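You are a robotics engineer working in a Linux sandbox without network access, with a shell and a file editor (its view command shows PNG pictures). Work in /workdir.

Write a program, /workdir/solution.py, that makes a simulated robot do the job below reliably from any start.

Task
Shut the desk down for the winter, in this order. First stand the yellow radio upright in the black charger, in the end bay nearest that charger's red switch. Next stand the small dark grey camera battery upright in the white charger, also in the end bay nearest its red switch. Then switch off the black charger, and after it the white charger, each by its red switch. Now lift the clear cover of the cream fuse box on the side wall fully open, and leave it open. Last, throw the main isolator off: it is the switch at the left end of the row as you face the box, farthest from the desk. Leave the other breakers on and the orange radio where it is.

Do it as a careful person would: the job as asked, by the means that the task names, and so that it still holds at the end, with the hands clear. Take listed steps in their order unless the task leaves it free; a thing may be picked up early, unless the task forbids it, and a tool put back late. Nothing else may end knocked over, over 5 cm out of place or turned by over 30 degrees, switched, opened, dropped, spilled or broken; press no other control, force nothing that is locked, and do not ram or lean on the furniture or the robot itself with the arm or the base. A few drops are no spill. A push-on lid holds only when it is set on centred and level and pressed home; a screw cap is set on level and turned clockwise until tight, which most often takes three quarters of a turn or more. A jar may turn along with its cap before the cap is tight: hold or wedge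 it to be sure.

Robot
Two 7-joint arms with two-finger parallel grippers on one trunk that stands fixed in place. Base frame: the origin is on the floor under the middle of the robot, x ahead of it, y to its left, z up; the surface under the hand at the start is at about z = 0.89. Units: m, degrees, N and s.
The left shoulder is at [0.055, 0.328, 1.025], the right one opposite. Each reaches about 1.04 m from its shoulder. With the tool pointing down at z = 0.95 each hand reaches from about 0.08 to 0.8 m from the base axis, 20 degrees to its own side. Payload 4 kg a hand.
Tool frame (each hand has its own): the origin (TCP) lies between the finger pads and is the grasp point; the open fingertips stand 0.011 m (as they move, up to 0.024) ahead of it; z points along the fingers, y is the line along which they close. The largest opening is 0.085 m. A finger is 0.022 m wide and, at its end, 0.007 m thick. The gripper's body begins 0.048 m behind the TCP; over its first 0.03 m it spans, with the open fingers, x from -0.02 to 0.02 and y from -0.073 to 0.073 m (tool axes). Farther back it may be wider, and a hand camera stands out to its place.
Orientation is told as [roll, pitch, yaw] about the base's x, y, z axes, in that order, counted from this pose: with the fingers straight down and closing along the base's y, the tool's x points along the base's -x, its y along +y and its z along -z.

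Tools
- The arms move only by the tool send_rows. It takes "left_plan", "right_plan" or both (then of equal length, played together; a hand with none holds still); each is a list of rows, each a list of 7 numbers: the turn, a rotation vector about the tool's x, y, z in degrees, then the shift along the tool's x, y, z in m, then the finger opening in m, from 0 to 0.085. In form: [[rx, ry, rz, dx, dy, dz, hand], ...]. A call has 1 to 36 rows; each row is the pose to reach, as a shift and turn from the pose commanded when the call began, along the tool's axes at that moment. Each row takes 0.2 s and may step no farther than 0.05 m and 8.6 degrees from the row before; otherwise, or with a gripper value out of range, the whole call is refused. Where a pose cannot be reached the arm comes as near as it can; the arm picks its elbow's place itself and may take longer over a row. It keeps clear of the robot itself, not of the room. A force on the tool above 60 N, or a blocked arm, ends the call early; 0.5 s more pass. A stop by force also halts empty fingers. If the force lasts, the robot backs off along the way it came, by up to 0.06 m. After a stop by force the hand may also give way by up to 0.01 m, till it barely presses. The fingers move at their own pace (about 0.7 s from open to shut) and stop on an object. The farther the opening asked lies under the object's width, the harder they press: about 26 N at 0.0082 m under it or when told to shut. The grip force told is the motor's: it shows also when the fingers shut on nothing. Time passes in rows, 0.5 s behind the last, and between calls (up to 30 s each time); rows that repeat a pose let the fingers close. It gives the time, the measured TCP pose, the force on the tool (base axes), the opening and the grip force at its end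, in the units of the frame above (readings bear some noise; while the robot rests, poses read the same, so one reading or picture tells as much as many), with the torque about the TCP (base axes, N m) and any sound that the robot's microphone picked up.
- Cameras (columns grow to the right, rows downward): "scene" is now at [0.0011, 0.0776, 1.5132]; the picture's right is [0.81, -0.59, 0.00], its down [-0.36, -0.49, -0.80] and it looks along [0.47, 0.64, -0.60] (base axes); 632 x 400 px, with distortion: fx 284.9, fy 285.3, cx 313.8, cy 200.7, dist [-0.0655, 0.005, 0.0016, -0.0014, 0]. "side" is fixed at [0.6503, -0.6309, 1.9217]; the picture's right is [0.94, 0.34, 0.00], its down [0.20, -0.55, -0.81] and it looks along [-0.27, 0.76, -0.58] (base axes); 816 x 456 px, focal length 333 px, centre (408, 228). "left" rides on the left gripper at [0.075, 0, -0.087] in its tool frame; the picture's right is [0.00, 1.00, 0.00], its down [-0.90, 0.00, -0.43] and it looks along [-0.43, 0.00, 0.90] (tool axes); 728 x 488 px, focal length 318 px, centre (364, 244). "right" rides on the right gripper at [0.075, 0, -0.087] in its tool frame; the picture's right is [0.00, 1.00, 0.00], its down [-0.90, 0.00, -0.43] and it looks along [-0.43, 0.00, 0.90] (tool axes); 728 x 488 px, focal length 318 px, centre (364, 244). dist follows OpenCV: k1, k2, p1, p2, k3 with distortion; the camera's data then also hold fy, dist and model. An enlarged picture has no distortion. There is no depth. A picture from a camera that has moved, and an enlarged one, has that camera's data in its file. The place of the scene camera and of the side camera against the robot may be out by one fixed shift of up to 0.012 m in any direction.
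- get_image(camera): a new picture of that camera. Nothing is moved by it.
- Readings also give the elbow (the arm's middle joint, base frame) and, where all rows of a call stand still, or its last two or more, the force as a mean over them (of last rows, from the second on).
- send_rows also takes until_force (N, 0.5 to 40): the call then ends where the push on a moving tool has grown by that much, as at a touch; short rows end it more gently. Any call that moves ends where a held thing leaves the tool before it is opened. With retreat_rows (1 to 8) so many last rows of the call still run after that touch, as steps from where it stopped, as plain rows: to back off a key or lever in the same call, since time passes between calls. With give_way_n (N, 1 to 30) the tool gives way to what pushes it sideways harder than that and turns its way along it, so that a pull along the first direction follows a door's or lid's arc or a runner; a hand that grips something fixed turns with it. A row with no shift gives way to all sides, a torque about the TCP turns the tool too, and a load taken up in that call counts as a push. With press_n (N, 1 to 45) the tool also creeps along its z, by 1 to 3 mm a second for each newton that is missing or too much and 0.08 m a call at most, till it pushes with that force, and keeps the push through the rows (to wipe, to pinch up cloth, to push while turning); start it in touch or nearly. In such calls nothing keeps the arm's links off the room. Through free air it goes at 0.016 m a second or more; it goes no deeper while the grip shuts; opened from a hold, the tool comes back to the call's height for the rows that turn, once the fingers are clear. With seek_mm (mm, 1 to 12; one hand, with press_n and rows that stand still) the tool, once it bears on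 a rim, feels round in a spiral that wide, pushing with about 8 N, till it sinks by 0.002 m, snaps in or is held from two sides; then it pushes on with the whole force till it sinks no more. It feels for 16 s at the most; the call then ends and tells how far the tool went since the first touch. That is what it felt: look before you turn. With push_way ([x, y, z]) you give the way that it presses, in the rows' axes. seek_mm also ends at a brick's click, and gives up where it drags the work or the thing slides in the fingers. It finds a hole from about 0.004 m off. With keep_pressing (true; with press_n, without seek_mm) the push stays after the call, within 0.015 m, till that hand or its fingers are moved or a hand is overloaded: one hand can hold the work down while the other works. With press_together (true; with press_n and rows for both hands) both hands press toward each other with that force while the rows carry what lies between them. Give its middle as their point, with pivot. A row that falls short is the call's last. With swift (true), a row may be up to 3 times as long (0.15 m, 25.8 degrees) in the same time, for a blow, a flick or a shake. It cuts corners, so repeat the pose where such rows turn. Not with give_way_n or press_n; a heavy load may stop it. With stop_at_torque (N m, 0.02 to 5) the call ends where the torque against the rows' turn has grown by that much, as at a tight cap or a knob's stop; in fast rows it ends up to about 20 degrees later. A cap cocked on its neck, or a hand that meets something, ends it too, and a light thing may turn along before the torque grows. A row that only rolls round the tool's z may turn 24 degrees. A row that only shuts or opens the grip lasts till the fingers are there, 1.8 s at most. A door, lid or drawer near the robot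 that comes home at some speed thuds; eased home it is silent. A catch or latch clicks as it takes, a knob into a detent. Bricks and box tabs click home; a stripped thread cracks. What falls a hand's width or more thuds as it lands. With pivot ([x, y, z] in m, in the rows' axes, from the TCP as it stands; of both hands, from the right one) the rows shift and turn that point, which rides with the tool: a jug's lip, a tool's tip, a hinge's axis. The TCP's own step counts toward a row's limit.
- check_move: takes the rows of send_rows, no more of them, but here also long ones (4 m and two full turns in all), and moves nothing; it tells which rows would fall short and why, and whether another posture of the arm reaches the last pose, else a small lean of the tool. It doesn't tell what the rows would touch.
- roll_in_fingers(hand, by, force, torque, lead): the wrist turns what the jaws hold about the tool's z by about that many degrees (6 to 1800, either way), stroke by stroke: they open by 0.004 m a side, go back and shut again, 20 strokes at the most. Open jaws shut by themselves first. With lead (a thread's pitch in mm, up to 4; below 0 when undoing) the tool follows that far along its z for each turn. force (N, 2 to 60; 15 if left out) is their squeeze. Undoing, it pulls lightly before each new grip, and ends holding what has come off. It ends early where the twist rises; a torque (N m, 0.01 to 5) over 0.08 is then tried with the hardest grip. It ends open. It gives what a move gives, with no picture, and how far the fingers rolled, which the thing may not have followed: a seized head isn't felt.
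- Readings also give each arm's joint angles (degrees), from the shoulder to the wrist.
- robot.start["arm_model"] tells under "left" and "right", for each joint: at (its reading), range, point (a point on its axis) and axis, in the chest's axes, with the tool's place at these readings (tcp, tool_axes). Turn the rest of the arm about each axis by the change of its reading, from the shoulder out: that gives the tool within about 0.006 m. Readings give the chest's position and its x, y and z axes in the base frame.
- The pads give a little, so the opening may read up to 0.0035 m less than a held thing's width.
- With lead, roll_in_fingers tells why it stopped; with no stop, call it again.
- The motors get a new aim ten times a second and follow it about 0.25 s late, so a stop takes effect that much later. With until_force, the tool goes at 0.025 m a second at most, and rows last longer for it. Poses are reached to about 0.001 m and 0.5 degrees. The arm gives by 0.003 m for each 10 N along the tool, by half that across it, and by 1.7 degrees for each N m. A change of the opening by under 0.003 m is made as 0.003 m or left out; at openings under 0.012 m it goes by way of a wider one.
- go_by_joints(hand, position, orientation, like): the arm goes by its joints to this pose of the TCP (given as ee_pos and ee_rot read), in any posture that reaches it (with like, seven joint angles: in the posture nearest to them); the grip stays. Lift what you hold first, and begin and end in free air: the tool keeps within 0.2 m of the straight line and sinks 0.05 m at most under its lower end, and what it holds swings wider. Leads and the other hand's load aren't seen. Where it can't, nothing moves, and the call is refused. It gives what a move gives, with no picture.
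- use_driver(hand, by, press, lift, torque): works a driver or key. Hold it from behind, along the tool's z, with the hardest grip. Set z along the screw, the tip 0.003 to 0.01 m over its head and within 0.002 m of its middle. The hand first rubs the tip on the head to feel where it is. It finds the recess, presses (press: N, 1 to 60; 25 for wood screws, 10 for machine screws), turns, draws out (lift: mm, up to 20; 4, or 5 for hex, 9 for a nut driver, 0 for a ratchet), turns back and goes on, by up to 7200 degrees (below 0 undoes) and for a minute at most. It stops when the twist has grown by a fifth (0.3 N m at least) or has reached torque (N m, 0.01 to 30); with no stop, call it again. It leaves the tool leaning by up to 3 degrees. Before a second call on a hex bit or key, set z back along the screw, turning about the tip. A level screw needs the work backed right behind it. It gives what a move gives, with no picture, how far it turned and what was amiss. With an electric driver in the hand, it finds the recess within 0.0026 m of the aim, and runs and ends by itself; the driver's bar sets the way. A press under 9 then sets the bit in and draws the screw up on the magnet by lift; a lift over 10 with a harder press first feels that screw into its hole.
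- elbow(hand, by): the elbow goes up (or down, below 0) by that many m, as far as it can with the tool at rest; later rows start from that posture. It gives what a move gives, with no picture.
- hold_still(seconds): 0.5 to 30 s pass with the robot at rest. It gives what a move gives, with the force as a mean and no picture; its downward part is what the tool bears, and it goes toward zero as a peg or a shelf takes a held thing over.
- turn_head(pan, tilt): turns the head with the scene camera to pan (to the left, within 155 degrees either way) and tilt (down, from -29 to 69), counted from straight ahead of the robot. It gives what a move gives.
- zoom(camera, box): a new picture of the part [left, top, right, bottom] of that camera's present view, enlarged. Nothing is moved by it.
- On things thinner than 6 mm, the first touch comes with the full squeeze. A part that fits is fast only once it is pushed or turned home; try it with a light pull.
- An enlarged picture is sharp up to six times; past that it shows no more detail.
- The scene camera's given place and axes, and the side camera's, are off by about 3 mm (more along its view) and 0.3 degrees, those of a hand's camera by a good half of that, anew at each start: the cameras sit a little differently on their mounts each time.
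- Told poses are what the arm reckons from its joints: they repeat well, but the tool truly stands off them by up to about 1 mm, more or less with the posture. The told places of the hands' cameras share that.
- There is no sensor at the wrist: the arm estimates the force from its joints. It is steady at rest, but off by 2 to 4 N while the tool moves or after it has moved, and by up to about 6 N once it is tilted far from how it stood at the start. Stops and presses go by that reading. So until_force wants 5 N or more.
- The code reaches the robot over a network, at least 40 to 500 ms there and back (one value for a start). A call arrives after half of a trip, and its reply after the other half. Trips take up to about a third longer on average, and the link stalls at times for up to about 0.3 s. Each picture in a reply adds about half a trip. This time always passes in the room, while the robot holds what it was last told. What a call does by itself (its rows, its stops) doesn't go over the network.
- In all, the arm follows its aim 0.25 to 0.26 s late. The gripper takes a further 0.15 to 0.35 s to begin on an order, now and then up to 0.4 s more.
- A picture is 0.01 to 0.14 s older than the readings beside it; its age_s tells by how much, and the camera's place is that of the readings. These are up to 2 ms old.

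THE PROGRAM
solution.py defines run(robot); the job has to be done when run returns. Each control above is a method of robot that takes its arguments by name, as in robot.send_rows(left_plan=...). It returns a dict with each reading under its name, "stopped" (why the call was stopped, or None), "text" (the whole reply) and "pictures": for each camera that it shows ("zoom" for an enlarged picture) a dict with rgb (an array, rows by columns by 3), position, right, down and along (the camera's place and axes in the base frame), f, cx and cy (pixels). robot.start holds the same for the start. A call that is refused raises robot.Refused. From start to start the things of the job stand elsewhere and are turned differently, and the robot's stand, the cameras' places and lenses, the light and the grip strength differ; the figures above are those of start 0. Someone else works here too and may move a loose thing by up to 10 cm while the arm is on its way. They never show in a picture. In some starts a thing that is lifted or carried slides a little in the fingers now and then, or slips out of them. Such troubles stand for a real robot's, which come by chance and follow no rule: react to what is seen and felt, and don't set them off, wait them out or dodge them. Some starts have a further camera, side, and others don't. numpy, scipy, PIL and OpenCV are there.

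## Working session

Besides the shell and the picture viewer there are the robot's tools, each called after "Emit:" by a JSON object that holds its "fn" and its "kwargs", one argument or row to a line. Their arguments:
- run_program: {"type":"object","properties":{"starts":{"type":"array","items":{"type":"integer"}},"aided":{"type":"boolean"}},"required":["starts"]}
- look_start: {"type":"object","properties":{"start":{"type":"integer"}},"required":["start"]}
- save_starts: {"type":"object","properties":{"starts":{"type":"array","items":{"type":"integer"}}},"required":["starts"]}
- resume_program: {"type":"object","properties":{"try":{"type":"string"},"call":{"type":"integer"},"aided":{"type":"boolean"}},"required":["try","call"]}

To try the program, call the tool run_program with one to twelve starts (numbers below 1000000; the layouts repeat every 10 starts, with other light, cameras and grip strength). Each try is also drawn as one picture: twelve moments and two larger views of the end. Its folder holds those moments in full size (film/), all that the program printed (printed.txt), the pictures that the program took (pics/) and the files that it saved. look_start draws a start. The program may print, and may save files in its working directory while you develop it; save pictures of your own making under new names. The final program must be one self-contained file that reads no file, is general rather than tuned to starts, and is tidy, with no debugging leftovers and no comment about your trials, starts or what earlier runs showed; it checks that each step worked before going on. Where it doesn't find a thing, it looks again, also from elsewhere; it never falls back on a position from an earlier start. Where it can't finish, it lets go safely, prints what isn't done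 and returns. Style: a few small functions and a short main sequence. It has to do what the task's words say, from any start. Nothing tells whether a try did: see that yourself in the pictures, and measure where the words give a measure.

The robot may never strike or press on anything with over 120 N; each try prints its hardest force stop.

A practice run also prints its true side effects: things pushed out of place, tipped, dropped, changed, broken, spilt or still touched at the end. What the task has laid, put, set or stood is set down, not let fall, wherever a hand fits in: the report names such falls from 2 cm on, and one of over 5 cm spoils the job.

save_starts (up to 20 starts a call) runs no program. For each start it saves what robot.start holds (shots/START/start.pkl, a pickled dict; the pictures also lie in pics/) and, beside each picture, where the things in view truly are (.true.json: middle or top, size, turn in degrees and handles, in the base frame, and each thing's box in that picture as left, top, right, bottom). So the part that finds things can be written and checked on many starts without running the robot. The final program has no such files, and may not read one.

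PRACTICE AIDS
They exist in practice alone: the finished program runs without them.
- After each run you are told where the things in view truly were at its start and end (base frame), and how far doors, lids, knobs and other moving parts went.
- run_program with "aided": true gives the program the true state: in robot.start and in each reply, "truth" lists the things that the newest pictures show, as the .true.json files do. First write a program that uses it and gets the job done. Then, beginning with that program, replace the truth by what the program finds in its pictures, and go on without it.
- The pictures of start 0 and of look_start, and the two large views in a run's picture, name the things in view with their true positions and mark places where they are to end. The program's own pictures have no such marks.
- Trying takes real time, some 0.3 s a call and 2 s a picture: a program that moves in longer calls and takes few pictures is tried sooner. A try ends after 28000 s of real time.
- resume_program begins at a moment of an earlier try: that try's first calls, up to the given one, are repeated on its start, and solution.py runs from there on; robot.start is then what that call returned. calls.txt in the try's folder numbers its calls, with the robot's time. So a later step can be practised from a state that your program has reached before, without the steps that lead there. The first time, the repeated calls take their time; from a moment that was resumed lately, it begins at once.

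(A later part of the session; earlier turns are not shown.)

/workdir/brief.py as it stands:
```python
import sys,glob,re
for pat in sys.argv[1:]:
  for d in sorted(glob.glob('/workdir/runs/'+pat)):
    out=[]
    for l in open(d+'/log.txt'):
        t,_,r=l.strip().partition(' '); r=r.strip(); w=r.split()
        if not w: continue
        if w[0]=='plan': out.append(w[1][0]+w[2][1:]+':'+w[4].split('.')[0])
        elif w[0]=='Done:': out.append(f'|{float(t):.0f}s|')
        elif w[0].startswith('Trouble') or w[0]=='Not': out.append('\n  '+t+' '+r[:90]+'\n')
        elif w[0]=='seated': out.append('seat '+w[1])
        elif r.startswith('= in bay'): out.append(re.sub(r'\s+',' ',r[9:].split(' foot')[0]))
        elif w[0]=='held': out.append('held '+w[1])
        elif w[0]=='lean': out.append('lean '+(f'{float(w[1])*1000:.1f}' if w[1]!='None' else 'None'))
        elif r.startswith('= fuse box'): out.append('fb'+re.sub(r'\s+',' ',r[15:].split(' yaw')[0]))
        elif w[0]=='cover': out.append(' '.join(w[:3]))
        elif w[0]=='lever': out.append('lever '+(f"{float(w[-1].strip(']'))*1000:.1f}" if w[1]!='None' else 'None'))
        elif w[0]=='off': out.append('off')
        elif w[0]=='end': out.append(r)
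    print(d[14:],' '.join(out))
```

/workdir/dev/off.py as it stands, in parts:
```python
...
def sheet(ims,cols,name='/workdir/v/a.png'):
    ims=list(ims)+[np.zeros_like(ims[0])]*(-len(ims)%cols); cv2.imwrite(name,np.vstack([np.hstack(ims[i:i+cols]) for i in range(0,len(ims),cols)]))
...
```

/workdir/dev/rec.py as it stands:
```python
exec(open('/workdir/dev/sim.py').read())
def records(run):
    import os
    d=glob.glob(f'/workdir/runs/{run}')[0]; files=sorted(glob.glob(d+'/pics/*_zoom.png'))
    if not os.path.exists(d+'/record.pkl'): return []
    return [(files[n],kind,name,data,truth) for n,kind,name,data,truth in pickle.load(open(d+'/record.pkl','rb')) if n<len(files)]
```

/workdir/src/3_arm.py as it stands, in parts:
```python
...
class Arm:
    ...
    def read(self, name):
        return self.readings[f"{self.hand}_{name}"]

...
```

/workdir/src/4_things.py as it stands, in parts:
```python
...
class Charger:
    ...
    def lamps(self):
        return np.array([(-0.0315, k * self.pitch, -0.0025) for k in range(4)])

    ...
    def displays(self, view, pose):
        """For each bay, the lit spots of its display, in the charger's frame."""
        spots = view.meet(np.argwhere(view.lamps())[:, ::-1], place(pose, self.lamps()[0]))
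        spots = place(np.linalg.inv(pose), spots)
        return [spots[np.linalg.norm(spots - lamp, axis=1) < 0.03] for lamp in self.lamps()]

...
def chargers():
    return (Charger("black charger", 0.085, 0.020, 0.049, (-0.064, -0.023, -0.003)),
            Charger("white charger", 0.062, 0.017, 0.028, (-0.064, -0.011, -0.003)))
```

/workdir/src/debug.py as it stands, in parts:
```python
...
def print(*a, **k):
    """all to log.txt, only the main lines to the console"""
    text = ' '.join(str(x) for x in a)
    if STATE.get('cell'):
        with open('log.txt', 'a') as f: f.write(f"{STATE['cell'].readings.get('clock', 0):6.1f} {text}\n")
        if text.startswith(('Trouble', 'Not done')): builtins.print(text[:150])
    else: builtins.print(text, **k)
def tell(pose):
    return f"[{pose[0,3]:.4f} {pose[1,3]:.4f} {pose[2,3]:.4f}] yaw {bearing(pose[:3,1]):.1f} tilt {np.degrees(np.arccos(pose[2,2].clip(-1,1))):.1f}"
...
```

Emit:
{"fn": "run_program", "kwargs": {
  "starts": [61,64,62,80],
  "aided": true
}}

```text
start 61: the program ran to its end; ended at 463 s after 191 calls; force stops 0; side effects: none; picture: runs/017_start61/film.png
truly, at the start (base frame, m): beach radio middle [0.677, -0.077, 0.982], turned -16.0 degrees; radio charger slot four top [0.948, -0.393, 0.915], turned -135.0 degrees; camera battery middle [0.635, -0.236, 0.911], turned -87.0 degrees; camera battery charger slot four top [0.689, -0.651, 0.915], turned -135.0 degrees; radio charger switch middle [0.89, -0.367, 0.922], turned to 50.0 degrees (shut 0.0, open 50.0); camera battery charger switch middle [0.64, -0.617, 0.922], turned to 50.0 degrees (shut 0.0, open 50.0); fuse box cover middle [0.796, 0.301, 1.407], turned to -0.0 degrees (shut 0.0, open 100.0);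 fuse box main breaker middle [0.725, 0.394, 1.431], turned to 28.0 degrees (shut -28.0, open 28.0); lesson card middle [0.366, -0.479, 0.89], turned -131.0 degrees; rubber stamp middle [0.239, -0.663, 0.929], turned -135.0 degrees; lantern switch middle [0.395, -0.727, 0.911], turned to -0.0 degrees (shut 0.0, open 50.0)
truly, at the end (base frame, m): beach radio middle [0.941, -0.389, 1.007], turned -135.0 degrees; radio charger slot four top [0.941, -0.388, 0.915], turned -136.0 degrees; camera battery middle [0.684, -0.647, 0.936], turned -137.0 degrees; camera battery charger slot four top [0.685, -0.649, 0.915], turned -136.0 degrees; camera battery charger switch middle [0.63, -0.607, 0.922], turned to -0.0 degrees (shut 0.0, open 50.0); fuse box cover middle [0.781, 0.286, 1.521], turned to 100.0 degrees (shut 0.0, open 100.0); fuse box main breaker middle [0.725, 0.394, 1.414], turned to -28.0 degrees (shut -28.0, open 28.0); fuse box lights breaker middle [0.746, 0.379, 1.429], turned to 28.0 degrees (shut -28.0, open 28.0); fuse box sockets breaker middle [0.759, 0.366, 1.429], turned to 28.0 degrees (shut -28.0, open 28.0); fuse box oven breaker middle [0.874, 0.251, 1.429], turned to 28.0 degrees (shut -28.0, open 28.0); rubber stamp middle [0.239, -0.663, 0.929], turned -135.0 degrees; small pot for sun cream middle [0.218, -0.826, 0.923], turned 16.0 degrees; lantern crank middle [0.448, -0.793, 1.061], turned to 0.0 degrees (shut 0.0, open 360.0); brass token middle [0.065, -0.871, 0.895], turned -136.0 degrees; lesson card middle [0.366, -0.479, 0.89], turned -131.0 degrees; lantern switch middle [0.395, -0.727, 0.911], turned to -0.0 degrees (shut 0.0, open 50.0)
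truly, parts that move: radio charger switch turns from 0 (shut) to 50 (open) degrees: 50 at the start, 0.2 to 50 on the way, 0.2 at the end; camera battery charger switch turns from 0 (shut) to 50 (open) degrees: 50 at the start, -0 to 50 on the way, -0 at the end; fuse box cover turns from 0 (shut) to 100 (open) degrees: -0 at the start, -0 to 100 on the way, 100 at the end; fuse box main breaker turns from -28 (shut) to 28 (open) degrees: 28 at the start, -28 to 28 on the way, -28 at the end; lantern switch turns from 0 (shut) to 50 (open) degrees: -0 at the start, -0 to -0 on the way, -0 at the end; lantern crank turns from 0 (shut) to 360 (open) degrees: 0 at the start, 0 to 0 on the way, 0 at the end; keys drawer of the desk slides from 0 (shut) to 420 (open) mm: 0 at the start, 0 to 0 on the way, 0 at the end; bands drawer of the desk slides from 0 (shut) to 420 (open) mm: 0 at the start, 0 to 0 on the way, 0 at the end
Trouble: it is out of reach.
Trouble: it is out of reach.
Trouble: it is out of reach.
Trouble: it is out of reach.

start 64: the program ran to its end; ended at 241 s after 109 calls; force stops 0; side effects: none; picture: runs/017_start64/film.png
truly, at the start (base frame, m): beach radio middle [0.467, 0.261, 0.982], turned -116.0 degrees; radio charger slot four top [0.698, 0.443, 0.915], turned -90.0 degrees; camera battery middle [0.517, 0.3, 0.911], turned -92.0 degrees; camera battery charger slot four top [0.698, 0.077, 0.915], turned -90.0 degrees; radio charger switch middle [0.639, 0.42, 0.922], turned to 50.0 degrees (shut 0.0, open 50.0); camera battery charger switch middle [0.639, 0.066, 0.922], turned to 50.0 degrees (shut 0.0, open 50.0); fuse box cover middle [0.1, 0.825, 1.407], turned to -0.0 degrees (shut 0.0, open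 100.0); fuse box main breaker middle [-0.016, 0.841, 1.431], turned to 28.0 degrees (shut -28.0, open 28.0); rubber stamp middle [0.388, -0.25, 0.929], turned -90.0 degrees; small pot for sun cream middle [0.488, -0.38, 0.923], turned 61.0 degrees; beach radio middle [0.478, 0.52, 0.982], turned -95.0 degrees; brass token middle [0.412, -0.52, 0.895], turned -91.0 degrees; brass token middle [0.449, -0.52, 0.895], turned -88.0 degrees; brass token middle [0.485, -0.52, 0.895], turned -94.0 degrees; brass token middle [0.413, -0.556, 0.895], turned -89.0 degrees; brass token middle [0.449, -0.556, 0.895], turned -87.0 degrees
truly, at the end (base frame, m): beach radio middle [0.691, 0.44, 1.007], turned -94.0 degrees; radio charger slot four top [0.69, 0.441, 0.915], turned -91.0 degrees; camera battery middle [0.689, 0.076, 0.936], turned -92.0 degrees; camera battery charger slot four top [0.691, 0.075, 0.915], turned -92.0 degrees; radio charger switch middle [0.621, 0.42, 0.922], turned to -0.0 degrees (shut 0.0, open 50.0); camera battery charger switch middle [0.623, 0.066, 0.922], turned to -0.0 degrees (shut 0.0, open 50.0); fuse box cover middle [0.1, 0.805, 1.521], turned to 100.0 degrees (shut 0.0, open 100.0); fuse box main breaker middle [-0.016, 0.841, 1.414], turned to -28.0 degrees (shut -28.0, open 28.0); fuse box lights breaker middle [0.01, 0.846, 1.429], turned to 28.0 degrees (shut -28.0, open 28.0); fuse box sockets breaker middle [0.028, 0.846, 1.429], turned to 28.0 degrees (shut -28.0, open 28.0); fuse box oven breaker middle [0.19, 0.846, 1.429], turned to 28.0 degrees (shut -28.0, open 28.0); brass token middle [0.413, -0.592, 0.895], turned -88.0 degrees; coin middle [0.412, -0.64, 0.895], turned -90.0 degrees; brass token middle [0.413, -0.556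, 0.895], turned -89.0 degrees; coin middle [0.412, -0.678, 0.895], turned -90.0 degrees; brass token middle [0.412, -0.52, 0.895], turned -91.0 degrees
truly, parts that move: radio charger switch turns from 0 (shut) to 50 (open) degrees: 50 at the start, -0 to 50 on the way, -0 at the end; camera battery charger switch turns from 0 (shut) to 50 (open) degrees: 50 at the start, -0 to 50 on the way, -0 at the end; fuse box cover turns from 0 (shut) to 100 (open) degrees: -0 at the start, -0 to 100 on the way, 100 at the end; fuse box main breaker turns from -28 (shut) to 28 (open) degrees: 28 at the start, -28 to 28 on the way, -28 at the end; fuse box sockets breaker turns from -28 (shut) to 28 (open) degrees: 28 at the start, 28 to 28 on the way, 28 at the end; fuse box lights breaker turns from -28 (shut) to 28 (open) degrees: 28 at the start, 28 to 28 on the way, 28 at the end; keys drawer of the desk slides from 0 (shut) to 420 (open) mm: 0 at the start, 0 to 0 on the way, 0 at the end; first aid cabinet door turns from 0 (shut) to 105 (open) degrees: 0 at the start, 0 to 0 on the way, 0 at the end

start 62: the program ran to its end; ended at 210 s after 102 calls; force stops 0; side effects: none; picture: runs/017_start62/film.png
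truly, at the start (base frame, m): beach radio middle [0.567, 0.442, 0.982], turned 97.0 degrees; radio charger slot four top [0.798, 0.543, 0.915], turned -90.0 degrees; camera battery middle [0.619, 0.168, 0.911], turned -167.0 degrees; camera battery charger slot four top [0.798, 0.177, 0.915], turned -90.0 degrees; radio charger switch middle [0.739, 0.52, 0.922], turned to 50.0 degrees (shut 0.0, open 50.0); camera battery charger switch middle [0.739, 0.166, 0.922], turned to 50.0 degrees (shut 0.0, open 50.0); fuse box cover middle [0.2, 0.925, 1.407], turned to -0.0 degrees (shut 0.0, open 100.0); fuse box main breaker middle [0.084, 0.941, 1.431], turned to 28.0 degrees (shut -28.0, open 28.0); brass token middle [0.512, -0.42, 0.895], turned -91.0 degrees; brass token middle [0.513, -0.456, 0.895], turned -89.0 degrees; rubber stamp middle [0.488, -0.15, 0.929], turned -90.0 degrees; brass token middle [0.549, -0.42, 0.895], turned -88.0 degrees; small pot for sun cream middle [0.588, -0.28, 0.923], turned 61.0 degrees; brass token middle [0.513, -0.492, 0.895], turned -88.0 degrees; brass token middle [0.549, -0.456, 0.895], turned -87.0 degrees; brass token middle [0.585, -0.42, 0.895], turned -94.0 degrees
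truly, at the end (base frame, m): beach radio middle [0.796, 0.544, 1.007], turned 92.0 degrees; radio charger slot four top [0.795, 0.542, 0.915], turned -90.0 degrees; camera battery middle [0.791, 0.176, 0.936], turned -91.0 degrees; camera battery charger slot four top [0.793, 0.176, 0.915], turned -91.0 degrees; radio charger switch middle [0.727, 0.52, 0.922], turned to -0.0 degrees (shut 0.0, open 50.0); camera battery charger switch middle [0.724, 0.166, 0.922], turned to -0.0 degrees (shut 0.0, open 50.0); fuse box cover middle [0.2, 0.905, 1.521], turned to 100.0 degrees (shut 0.0, open 100.0); fuse box main breaker middle [0.084, 0.941, 1.414], turned to -28.0 degrees (shut -28.0, open 28.0); fuse box lights breaker middle [0.11, 0.946, 1.429], turned to 28.0 degrees (shut -28.0, open 28.0); fuse box sockets breaker middle [0.128, 0.946, 1.429], turned to 28.0 degrees (shut -28.0, open 28.0); fuse box oven breaker middle [0.29, 0.946, 1.429], turned to 28.0 degrees (shut -28.0, open 28.0)
truly, parts that move: radio charger switch turns from 0 (shut) to 50 (open) degrees: 50 at the start, -0 to 50 on the way, -0 at the end; camera battery charger switch turns from 0 (shut) to 50 (open) degrees: 50 at the start, -0 to 50 on the way, -0 at the end; fuse box cover turns from 0 (shut) to 100 (open) degrees: -0 at the start, -0 to 100 on the way, 100 at the end; fuse box main breaker turns from -28 (shut) to 28 (open) degrees: 28 at the start, -28 to 28 on the way, -28 at the end; fuse box sockets breaker turns from -28 (shut) to 28 (open) degrees: 28 at the start, 28 to 28 on the way, 28 at the end; fuse box lights breaker turns from -28 (shut) to 28 (open) degrees: 28 at the start, 28 to 28 on the way, 28 at the end; fuse box oven breaker turns from -28 (shut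) to 28 (open) degrees: 28 at the start, 28 to 28 on the way, 28 at the end; keys drawer of the desk slides from 0 (shut) to 420 (open) mm: 0 at the start, 0 to 0 on the way, 0 at the end

start 80: the program ran to its end; ended at 155 s after 82 calls; force stops 0; side effects: flat radio tipped; flat radio was pushed out of place; picture: runs/017_start80/film.png
truly, at the start (base frame, m): beach radio middle [0.435, 0.308, 0.982], turned -131.0 degrees; radio charger slot four top [0.698, 0.443, 0.915], turned -90.0 degrees; camera battery middle [0.278, 0.19, 0.911], turned 109.0 degrees; camera battery charger slot four top [0.698, 0.077, 0.915], turned -90.0 degrees; radio charger switch middle [0.639, 0.42, 0.922], turned to 50.0 degrees (shut 0.0, open 50.0); camera battery charger switch middle [0.639, 0.066, 0.922], turned to 50.0 degrees (shut 0.0, open 50.0); fuse box cover middle [0.1, 0.825, 1.407], turned to -0.0 degrees (shut 0.0, open 100.0); fuse box main breaker middle [-0.016, 0.841, 1.431], turned to 28.0 degrees (shut -28.0, open 28.0); rubber stamp middle [0.388, -0.25, 0.929], turned -90.0 degrees; small pot for sun cream middle [0.488, -0.38, 0.923], turned 61.0 degrees; beach radio middle [0.478, 0.52, 0.982], turned -95.0 degrees; lantern crank middle [0.628, -0.194, 1.061], turned to 0.0 degrees (shut 0.0, open 360.0); brass token middle [0.412, -0.52, 0.895], turned -91.0 degrees; brass token middle [0.449, -0.52, 0.895], turned -88.0 degrees; brass token middle [0.485, -0.52, 0.895], turned -94.0 degrees; brass token middle [0.413, -0.556, 0.895], turned -89.0 degrees
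truly, at the end (base frame, m): beach radio middle [0.501, 0.462, 0.907], turned -83.0 degrees; radio charger slot four top [0.698, 0.442, 0.915], turned -90.0 degrees; camera battery middle [0.278, 0.19, 0.911], turned 109.0 degrees; camera battery charger slot four top [0.698, 0.077, 0.915], turned -90.0 degrees; radio charger switch middle [0.638, 0.42, 0.922], turned to 49.5 degrees (shut 0.0, open 50.0); camera battery charger switch middle [0.639, 0.066, 0.922], turned to 50.0 degrees (shut 0.0, open 50.0); fuse box cover middle [0.1, 0.825, 1.407], turned to -0.0 degrees (shut 0.0, open 100.0); beach radio middle [0.382, 0.566, 0.907], turned -124.0 degrees; radio charger middle [0.678, 0.57, 0.911], turned -90.0 degrees; camera battery charger middle [0.678, 0.17, 0.911], turned -90.0 degrees; radio charger plug middle [0.838, 0.5, 1.03], turned -90.0 degrees; radio charger cord middle [0.803, 0.519, 0.922]; keys drawer of the desk middle [0.467, 0.512, 0.743], slid to 0.0 (shut 0.0, open 0.42); brass token middle [0.413, -0.592, 0.895], turned -88.0 degrees; coin middle [0.412, -0.64, 0.895], turned -90.0 degrees; brass token middle [0.413, -0.556, 0.895], turned -89.0 degrees
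truly, parts that move: radio charger switch turns from 0 (shut) to 50 (open) degrees: 50 at the start, 49.5 to 50 on the way, 49.5 at the end; camera battery charger switch turns from 0 (shut) to 50 (open) degrees: 50 at the start, 50 to 50 on the way, 50 at the end; fuse box cover turns from 0 (shut) to 100 (open) degrees: -0 at the start, -0 to -0 on the way, -0 at the end; fuse box main breaker turns from -28 (shut) to 28 (open) degrees: 28 at the start, 28 to 28 on the way, 28 at the end; lantern crank turns from 0 (shut) to 360 (open) degrees: 0 at the start, 0 to 0 on the way, 0 at the end; fuse box sockets breaker turns from -28 (shut) to 28 (open) degrees: 28 at the start, 28 to 28 on the way, 28 at the end; fuse box lights breaker turns from -28 (shut) to 28 (open) degrees: 28 at the start, 28 to 28 on the way, 28 at the end; keys drawer of the desk slides from 0 (shut) to 420 (open) mm: 0 at the start, 0 to 0 on the way, 0 at the end
Trouble: the black charger is not where it was.
Trouble: stopped in row 6 (left hand): the held thing left the tool; the commanded pose is now the measured one.
Trouble: the black charger does not show the yellow radio in its bay.
Trouble: it is out of reach.
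Trouble (minor): moved yellow radio
Trouble (minor): moved yellow radio
Trouble: it is out of reach.
Not done: stand the yellow radio in the black charger.
Not done: stand the battery in the white charger.
Not done: switch off the black charger.
Not done: switch off the white charger.
Not done: open the fuse box.
Not done: throw the main isolator off.
```

```bash
cd /workdir; python3 brief.py '017*'; sed -n '12,200p' runs/017_start80/log.txt | cut -c1-140 | grep -v lamps; sed -n '17,45p' runs/017_start80/calls.txt | tr '\n' ';'; ls runs/017_start80/film
```

```text
017_start61 l0:1 r0:2 |42s| r1:4 held 0.97 r0:2 
  80.3 Trouble: it is out of reach.
 r0:2 held 1.00 r0:1 
  120.0 Trouble: it is out of reach.
 r0:2 held 0.98 r0:1 
  165.6 Trouble: it is out of reach.
 r0:2 held 0.86 r0:1 
  210.6 Trouble: it is out of reach.
 r0:2 held 0.97 r5:11 off r0:6 held 0.95 seat -0.3 [-2.1 0.7] yaw 3.0 tilt 0 r1:5 |293s| r0:1 r0:5 held 0.91 seat -1.1 [-2.1 0.7] yaw -1.0 tilt 1 r0:2 |337s| r0:3 lean 3.9 lean -5.4 |350s| r0:1 lean 4.2 lean -4.9 |363s| r0:2 r0:1 r0:1 r0:0 r0:1 fb[ 1.6 -3.4 0.2] r0:1 r0:2 l1:1 off l0:0 fb[ 4. -2.6 1.2] l0:2 cover True 0.0043 |437s| fb[ 4. -2.6 1.2] l0:1 l0:0 off fb[ 3.4 0.7 -0.6] l0:1 lever 0.7 lever -16.9 |463s| end real 1142
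017_start62 l0:1 r0:2 |25s| l0:4 held 0.97 seat -0.5 [-2. 0.] yaw 0.0 tilt 0 l0:4 |57s| l0:1 l1:8 off held 0.96 seat 2.5 [-2. 0.] yaw 0.0 tilt 1 l1:4 off |104s| l0:3 lean 4.2 lean -5.4 |118s| l0:1 lean 3.8 lean -4.9 |132s| l0:1 l0:0 fb[-3.5 -2.4 1. ] l0:1 l0:1 fb[ 2.9 -2.9 -0.2] l0:2 cover True 0.0034 |182s| fb[ 2.9 -2.9 -0.2] l0:1 l0:1 fb[ 4. -3.1 -0.9] l0:2 lever -0.1 lever -18.4 |210s| end real 513
017_start64 l0:1 r0:2 off l1:3 |40s| l0:1 l1:7 held 0.92 seat -0.8 [-1. 1.] yaw 0.0 tilt 0 l0:5 |80s| l0:1 l0:5 off held 0.95 seat -0.7 [-2. 1.] yaw 0.0 tilt 1 l0:2 |124s| l0:2 off lean 2.7 lean -5.0 |137s| l0:1 lean 3.5 lean -5.7 |150s| l0:2 l0:1 fb[-3.6 1.8 -1.1] l0:0 l0:2 l5:2 off fb[ 2.1 0.6 -0.2] l1:4 cover True 0.0030 |214s| fb[ 2.1 0.6 -0.2] l0:1 l0:1 fb[ 2.9 0. -0.8] l0:2 lever 0.0 lever -18.5 |241s| end real 585
017_start80 l0:1 r0:2 |18s| l0:4 held 0.98 
  51.1 Trouble: the black charger is not where it was.
 l0:1 l0:4 held 0.98 seat 15.5 [-3. -3.] yaw 1.0 tilt 0 held 0.98 seat 17.5 [ 2. -4.] yaw 1.0 tilt 1 held 0.95 seat 0.4 [-1. -1.] yaw 1.0 tilt 1 l0:4 
  98.3 Trouble: stopped in row 6 (left hand): the held thing left the tool; the commanded pose is
 l0:3 
  100.8 Trouble: the black charger does not show the yellow radio in its bay.
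 l0:1 l1:3 
  118.8 Trouble: it is out of reach.
 l0:1 l0:1 l0:8 
  143.3 Trouble (minor): moved yellow radio
 l1:5 
  153.2 Trouble (minor): moved yellow radio
 
  155.4 Trouble: it is out of reach.
 
  155.4 Not done: stand the yellow radio in the black charger.
 
  155.4 Not done: stand the battery in the white charger.
 
  155.4 Not done: switch off the black charger.
 
  155.4 Not done: switch off the white charger.
 
  155.4 Not done: open the fuse box.
 
  155.4 Not done: throw the main isolator off.
 end real 422
  18.0 Done: find the chargers.
  19.2    yellow radio: score 0.84 [0.4334 0.2977 0.8900] yaw 46.5 tilt 0.0 [0.84, 0.76, 0.4]
  19.2    orange radio: score 0.73 [0.4744 0.5115 0.8900] yaw 86.8 tilt 0.0 [0.73]
  19.2    battery: score 0.94 [0.2754 0.1809 0.8900] yaw 110.9 tilt 0.0 [0.94, 0.44, 0.38, 0.35]
  19.2    plan left e0 cost 4.5 own 2.3/2.3 of 24
  23.6    yellow radio: score 0.77 [0.4362 0.3079 0.8900] yaw 50.2 tilt 0.0 [0.77]
  23.6       = yellow radio err [1.  0.7 0. ] yaw 1.2 tilt 0.0/0 foot 0.89
  25.4    yellow radio: score 0.73 [0.4357 0.3085 0.8900] yaw 49.0 tilt 0.0 [0.73]
  25.4       = yellow radio err [0.2 0.8 0. ] yaw 0.0 tilt 0.0/0 foot 0.89
  32.1       = yellow radio err [-0.8 -0.3 -0.7] yaw -0.5 tilt 0.1/0 foot 0.954
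  32.1    held 0.98
  32.1       = yellow radio err [-2.9  0.7  1.2] yaw -0.5 tilt 0.1/0 foot 0.954
  51.1 Trouble: the black charger is not where it was.
  51.1    plan left e0 cost 1.4 own 0.0/0.0 of 8
  57.0    yellow radio: score 0.81 [0.4338 0.2982 0.8900] yaw -131.1 tilt 0.0 [0.81, 0.8, 0.4]
  57.0    orange radio: score 0.73 [0.4744 0.5113 0.8900] yaw -93.4 tilt 0.0 [0.73]
  57.0    battery: score 0.94 [0.2755 0.1809 0.8900] yaw 110.7 tilt 0.0 [0.94, 0.44, 0.38, 0.36]
  57.0    plan left e0 cost 4.6 own 2.3/2.3 of 24
  63.7    yellow radio: score 0.75 [0.4368 0.3090 0.8900] yaw 48.7 tilt 0.0 [0.75]
  63.7       = yellow radio err [ 0.  -1.3  0. ] yaw -0.3 tilt 0.0/0 foot 0.89
  65.5    yellow radio: score 0.73 [0.4370 0.3083 0.8900] yaw 48.8 tilt 0.0 [0.73]
  65.5       = yellow radio err [-0.5 -0.9  0. ] yaw -0.2 tilt 0.0/0 foot 0.89
  72.1       = yellow radio err [-0.   0.9 -0.6] yaw -0.8 tilt 0.1/0 foot 0.954
  72.1    held 0.98
  72.1       = yellow radio err [ 3.3 -0.   1.3] yaw -0.8 tilt 0.1/0 foot 0.954
  72.1       = black charger err [-6.3 -2.7  3.9] yaw 0.2 now 50.0
  76.8    seated 15.5 F [-0.8, 0.1, 1.3] off [ 0.  -0.1  0.1  0.6  0.4 15.5] side 180
  76.8       = in bay [-3. -3.] yaw 1.0 tilt 0 foot 0.933
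  78.4       = yellow radio err [ 2.6 -0.3  1.5] yaw -0.7 tilt 0.1/0 foot 0.954
  78.4    held 0.98
  78.4       = yellow radio err [ 3.9 -0.4  1.1] yaw -0.7 tilt 0.9/0 foot 0.954
  78.4       = black charger err [-4.2 -4.   2. ] yaw 0.3 now 50.0
  82.7    seated 17.5 F [-1.2, -0.8, 1.7] off [-0.2 -0.1  0.1  2.3  0.4 17.5] side 180
  82.7       = in bay [ 2. -4.] yaw 1.0 tilt 1 foot 0.933
  84.3       = yellow radio err [4.7 0.  1.5] yaw -1.2 tilt 0.5/1 foot 0.954
  84.3    held 0.95
  84.3       = yellow radio err [ 4.8 -0.1  1.4] yaw -1.2 tilt 0.8/1 foot 0.954
  84.3       = black charger err [-2.9 -0.9  0.9] yaw 0.3 now 50.0
  89.9    seated 0.4 F [-2.4, 0.1, 1.7] off [ 0.1 -0.2 -0.1 -1.8 -0.5  0.4] side 180
  89.9       = in bay [-1. -1.] yaw 1.0 tilt 1 foot 0.915
  93.9    plan left e0 cost 4.7 own 2.6/2.5 of 9
  98.3 Trouble: stopped in row 6 (left hand): the held thing left the tool; the commanded pose is now the measured one.
  98.3    plan left e0 cost 3.7 own 2.6/2.5 of 9
 100.8    display 88 [0.0009 0.0067 0.    ]
 100.8 Trouble: the black charger does not show the yellow radio in its bay.
 100.8    plan left e0 cost 1.1 own 0.0/0.0 of 8
 106.8    yellow radio: score 0.93 [0.5910 0.4682 0.9070] yaw -82.8 tilt 90.0 [0.93, 0.49]
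 106.8    battery: score 0.93 [0.2741 0.1834 0.8900] yaw -69.3 tilt 0.0 [0.93, 0.44, 0.38, 0.26]
 106.8    plan left e1 cost 3.3 own 0.6/0.0 of 4
 118.8    yellow radio: score 0.94 [0.5904 0.4725 0.9070] yaw -82.3 tilt 90.0 [0.94, 0.64]
 118.8    battery: score 0.64 [0.4592 0.5131 0.8900] yaw 34.9 tilt 0.0 [0.64, 0.26]
 118.8 Trouble: it is out of reach.
 118.8    plan left e0 cost 1.4 own 0.0/0.0 of 8
 127.4    yellow radio: score 0.90 [0.4766 0.4486 0.9070] yaw 97.3 tilt 90.0 [0.9, 0.39]
 127.4    orange radio: score 1.00 [0.4536 0.5044 0.9070] yaw -123.3 tilt 90.0 [1.0, 0.99]
 127.4    plan left e0 cost 1.9 own 0.2/0.0 of 4
 138.3    yellow radio: score 1.00 [0.5908 0.4735 0.9070] yaw -82.5 tilt 90.0 [1.0, 0.63]
 138.3    orange radio: score 1.00 [0.4565 0.5161 0.9070] yaw -123.5 tilt 90.0 [1.0, 0.52]
 138.3    battery: score 0.11 [0.5302 0.8176 0.8900] yaw 179.0 tilt 0.0 [0.14, 0.14, 0.11]
 138.3    plan left e0 cost 8.7 own 6.5/6.2 of 15
 143.3    yellow radio: score 0.59 [0.5015 0.4619 0.8900] yaw 7.6 tilt 0.0 [0.87, 0.59, 0.29]
 143.3       = yellow radio err [-0.1 -0.5 75. ] yaw -89.4 tilt 0.0/90 foot 0.89
 143.3 Trouble (minor): moved yellow radio
 144.9    plan left e1 cost 5.6 own 2.0/2.0 of 27
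 153.2    yellow radio: score 1.00 [0.4763 0.4586 0.9070] yaw 97.4 tilt 90.0 [1.0, 0.69]
 153.2       = yellow radio err [-0.   0.2 67.1] yaw 0.4 tilt 90.0/90 foot 0.89
 153.2 Trouble (minor): moved yellow radio
 155.4 Trouble: it is out of reach.
 155.4 Not done: stand the yellow radio in the black charger.
 155.4 Not done: stand the battery in the white charger.
 155.4 Not done: switch off the black charger.
 155.4 Not done: switch off the white charger.
 155.4 Not done: open the fuse box.
 155.4 Not done: throw the main isolator off.
 155.4 end real 422
17 23.6 s send_rows;18 23.7 s zoom;19 25.4 s send_rows;20 25.5 s zoom;21 27.0 s send_rows;22 29.4 s send_rows;23 32.1 s send_rows;24 32.2 s zoom;25 32.3 s zoom;26 42.0 s send_rows;27 47.2 s send_rows;28 49.3 s send_rows;29 51.1 s send_rows;30 56.0 s send_rows;31 57.0 s turn_head;32 57.1 s zoom;33 60.7 s send_rows;34 63.7 s send_rows;35 63.7 s zoom;36 65.5 s send_rows;37 65.5 s zoom;38 67.0 s send_rows;39 69.4 s send_rows;40 72.1 s send_rows;41 72.2 s zoom;42 72.3 s zoom;43 74.5 s send_rows;44 76.8 s send_rows;45 76.8 s zoom;00_0s.png
01_13s.png
02_25s.png
03_42s.png
04_56s.png
05_69s.png
06_81s.png
07_92s.png
08_105s.png
09_126s.png
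10_145s.png
11_155s.png
```

View /workdir/runs/017_start80/film.png

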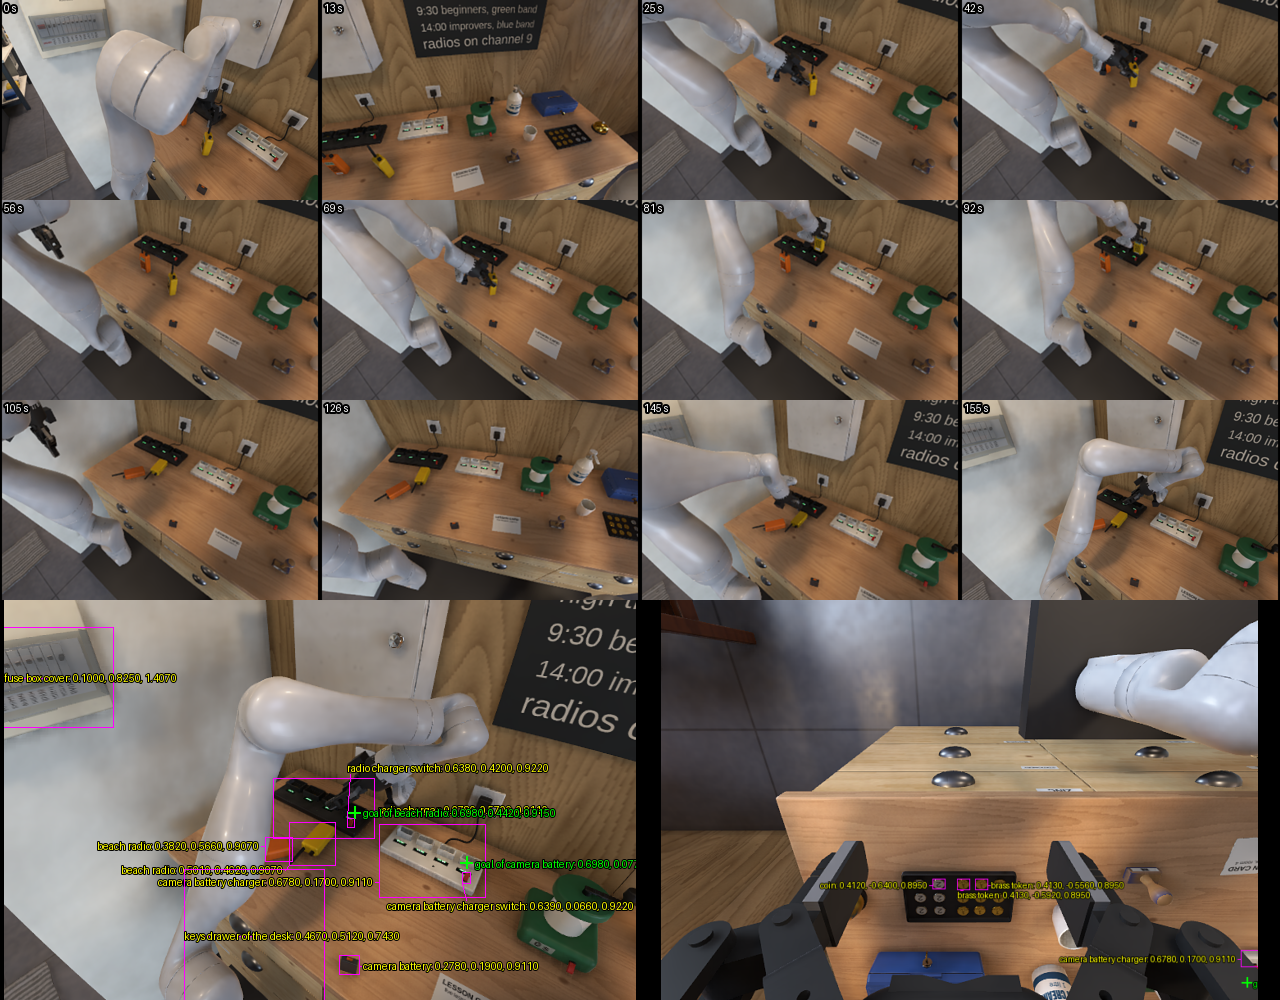

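```bash
cd /workdir; grep -v "lamps\|      =" runs/017_start61/log.txt | sed -n '3,50p' | cut -c1-130; cd dev; cat > t26.py <<'E'
exec(open('/workdir/dev/rec.py').read())
ims=[]
for f,kind,name,data,truth in records(sys.argv[1]):
    if kind=='refit' and len(ims)<int(sys.argv[2]):
        v=pic(f); ch={c.name:c for c in chargers()}[name]
        print(f[-12:],[ (len(l),(l.std(0)[:2]*1000).round(2).tolist()) for l in ch.displays(v,data[0]) if len(l)],tell(data[0]))
        im=(v.rgb[:,:,::-1]*255).astype(np.uint8).copy(); im2=im.copy(); im2[v.lamps()]=(255,0,255)
        ims.append(cv2.resize(np.hstack([im[50:200,330:],im2[50:200,330:]]),None,fx=2,fy=2))
sheet(ims,1)
E
python3 t26.py 017_start80 4
```

```text
  23.7    yellow radio: score 0.83 [0.6739 -0.0827 0.8900] yaw 168.6 tilt 0.0 [0.89, 0.83]
  23.7    battery: score 0.26 [0.4397 0.0055 0.9070] yaw 60.1 tilt 90.0 [0.26]
  25.8    battery: score 0.91 [0.6315 -0.2430 0.8900] yaw -86.4 tilt 0.0 [0.91, 0.7, 0.31, 0.3]
  32.8    orange radio: score 0.94 [0.8443 -0.1889 0.8900] yaw 40.4 tilt 0.0 [0.94]
  41.7 Done: find the chargers.
  43.4    yellow radio: score 0.86 [0.6736 -0.0836 0.8900] yaw 170.0 tilt 0.0 [0.86, 0.85]
  43.4    orange radio: score 0.94 [0.8431 -0.1896 0.8900] yaw -138.1 tilt 0.0 [0.94]
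  43.4    battery: score 0.93 [0.6317 -0.2439 0.8900] yaw -85.9 tilt 0.0 [0.93, 0.71, 0.34]
  43.4    plan right e1 cost 4.5 own 0.7/0.3 of 99
  53.9    yellow radio: score 0.74 [0.6789 -0.0779 0.8900] yaw 162.9 tilt 0.0 [0.74]
  55.9    yellow radio: score 0.68 [0.6783 -0.0771 0.8900] yaw 170.7 tilt 0.0 [0.68]
  64.1    held 0.97
  72.7    plan right e0 cost 2.2 own 0.0/0.0 of 8
  80.3 Trouble: it is out of reach.
  83.8    yellow radio: score 0.93 [0.6799 -0.1496 0.8900] yaw 78.5 tilt 0.0 [0.93]
  83.8    orange radio: score 0.64 [0.8450 -0.1920 0.8900] yaw -151.3 tilt 0.0 [0.64]
  83.8    battery: score 0.93 [0.6317 -0.2440 0.8900] yaw -86.1 tilt 0.0 [0.93, 0.7, 0.35]
  83.8    plan right e0 cost 2.3 own 0.4/0.4 of 112
  95.3    yellow radio: score 0.72 [0.6860 -0.1450 0.8900] yaw 75.9 tilt 0.0 [0.72]
  97.3    yellow radio: score 0.70 [0.6864 -0.1443 0.8900] yaw 86.3 tilt 0.0 [0.7]
 103.5    held 1.00
 112.1    plan right e0 cost 1.9 own 0.0/0.0 of 8
 120.0 Trouble: it is out of reach.
 124.6    yellow radio: score 0.93 [0.6801 -0.1495 0.8900] yaw -101.7 tilt 0.0 [0.93]
 124.6    orange radio: score 0.63 [0.8457 -0.1922 0.8900] yaw -151.8 tilt 0.0 [0.63]
 124.6    battery: score 0.93 [0.6317 -0.2439 0.8900] yaw -85.8 tilt 0.0 [0.93, 0.75, 0.35]
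 124.6    plan right e0 cost 2.7 own 0.4/0.4 of 112
 138.6    yellow radio: score 0.70 [0.6864 -0.1451 0.8900] yaw 74.4 tilt 0.0 [0.7]
 140.6    yellow radio: score 0.68 [0.6865 -0.1446 0.8900] yaw 81.7 tilt 0.0 [0.68]
 146.8    held 0.98
 155.3    plan right e0 cost 1.9 own 0.0/0.0 of 8
 165.6 Trouble: it is out of reach.
 169.2    yellow radio: score 0.93 [0.6803 -0.1498 0.8900] yaw -100.5 tilt 0.0 [0.93]
 169.2    orange radio: score 0.63 [0.8455 -0.1922 0.8900] yaw -151.9 tilt 0.0 [0.63]
 169.2    battery: score 0.93 [0.6317 -0.2440 0.8900] yaw 93.5 tilt 0.0 [0.93, 0.7, 0.34]
 169.2    plan right e0 cost 2.4 own 0.4/0.4 of 112
 182.9    yellow radio: score 0.71 [0.6860 -0.1450 0.8900] yaw 82.6 tilt 0.0 [0.71]
 185.7    yellow radio: score 0.71 [0.6863 -0.1448 0.8900] yaw 82.6 tilt 0.0 [0.71]
 191.6    held 0.86
 199.8    plan right e0 cost 1.4 own 0.0/0.0 of 8
 210.6 Trouble: it is out of reach.
 213.9    yellow radio: score 0.94 [0.6832 -0.1504 0.8900] yaw -100.0 tilt 0.0 [0.94]
 213.9    orange radio: score 0.63 [0.8450 -0.1920 0.8900] yaw 28.5 tilt 0.0 [0.63]
 213.9    battery: score 0.93 [0.6317 -0.2441 0.8900] yaw 94.7 tilt 0.0 [0.93, 0.71, 0.35]
 213.9    plan right e0 cost 2.2 own 0.3/0.3 of 112
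 227.2    yellow radio: score 0.71 [0.6891 -0.1459 0.8900] yaw 82.4 tilt 0.0 [0.71]
 229.2    yellow radio: score 0.69 [0.6891 -0.1453 0.8900] yaw 85.8 tilt 0.0 [0.69]
 235.5    held 0.97
030_zoom.png [(36, [1.04, 5.24]), (26, [1.2, 5.31]), (27, [1.26, 7.47])] [0.6922 0.4352 0.9144] yaw 90.4 tilt 0.0
052_zoom.png [(13, [1.25, 5.0]), (24, [1.29, 8.17]), (44, [1.54, 6.9])] [0.6922 0.4352 0.9144] yaw 90.4 tilt 0.0
059_zoom.png [(9, [1.24, 4.48]), (23, [1.27, 7.59]), (19, [1.33, 7.1])] [0.6917 0.4405 0.9189] yaw 90.2 tilt 0.0
066_zoom.png [(56, [1.02, 5.21]), (87, [0.99, 6.35]), (94, [0.97, 6.51])] [0.6937 0.4393 0.9170] yaw 90.3 tilt 0.0
```

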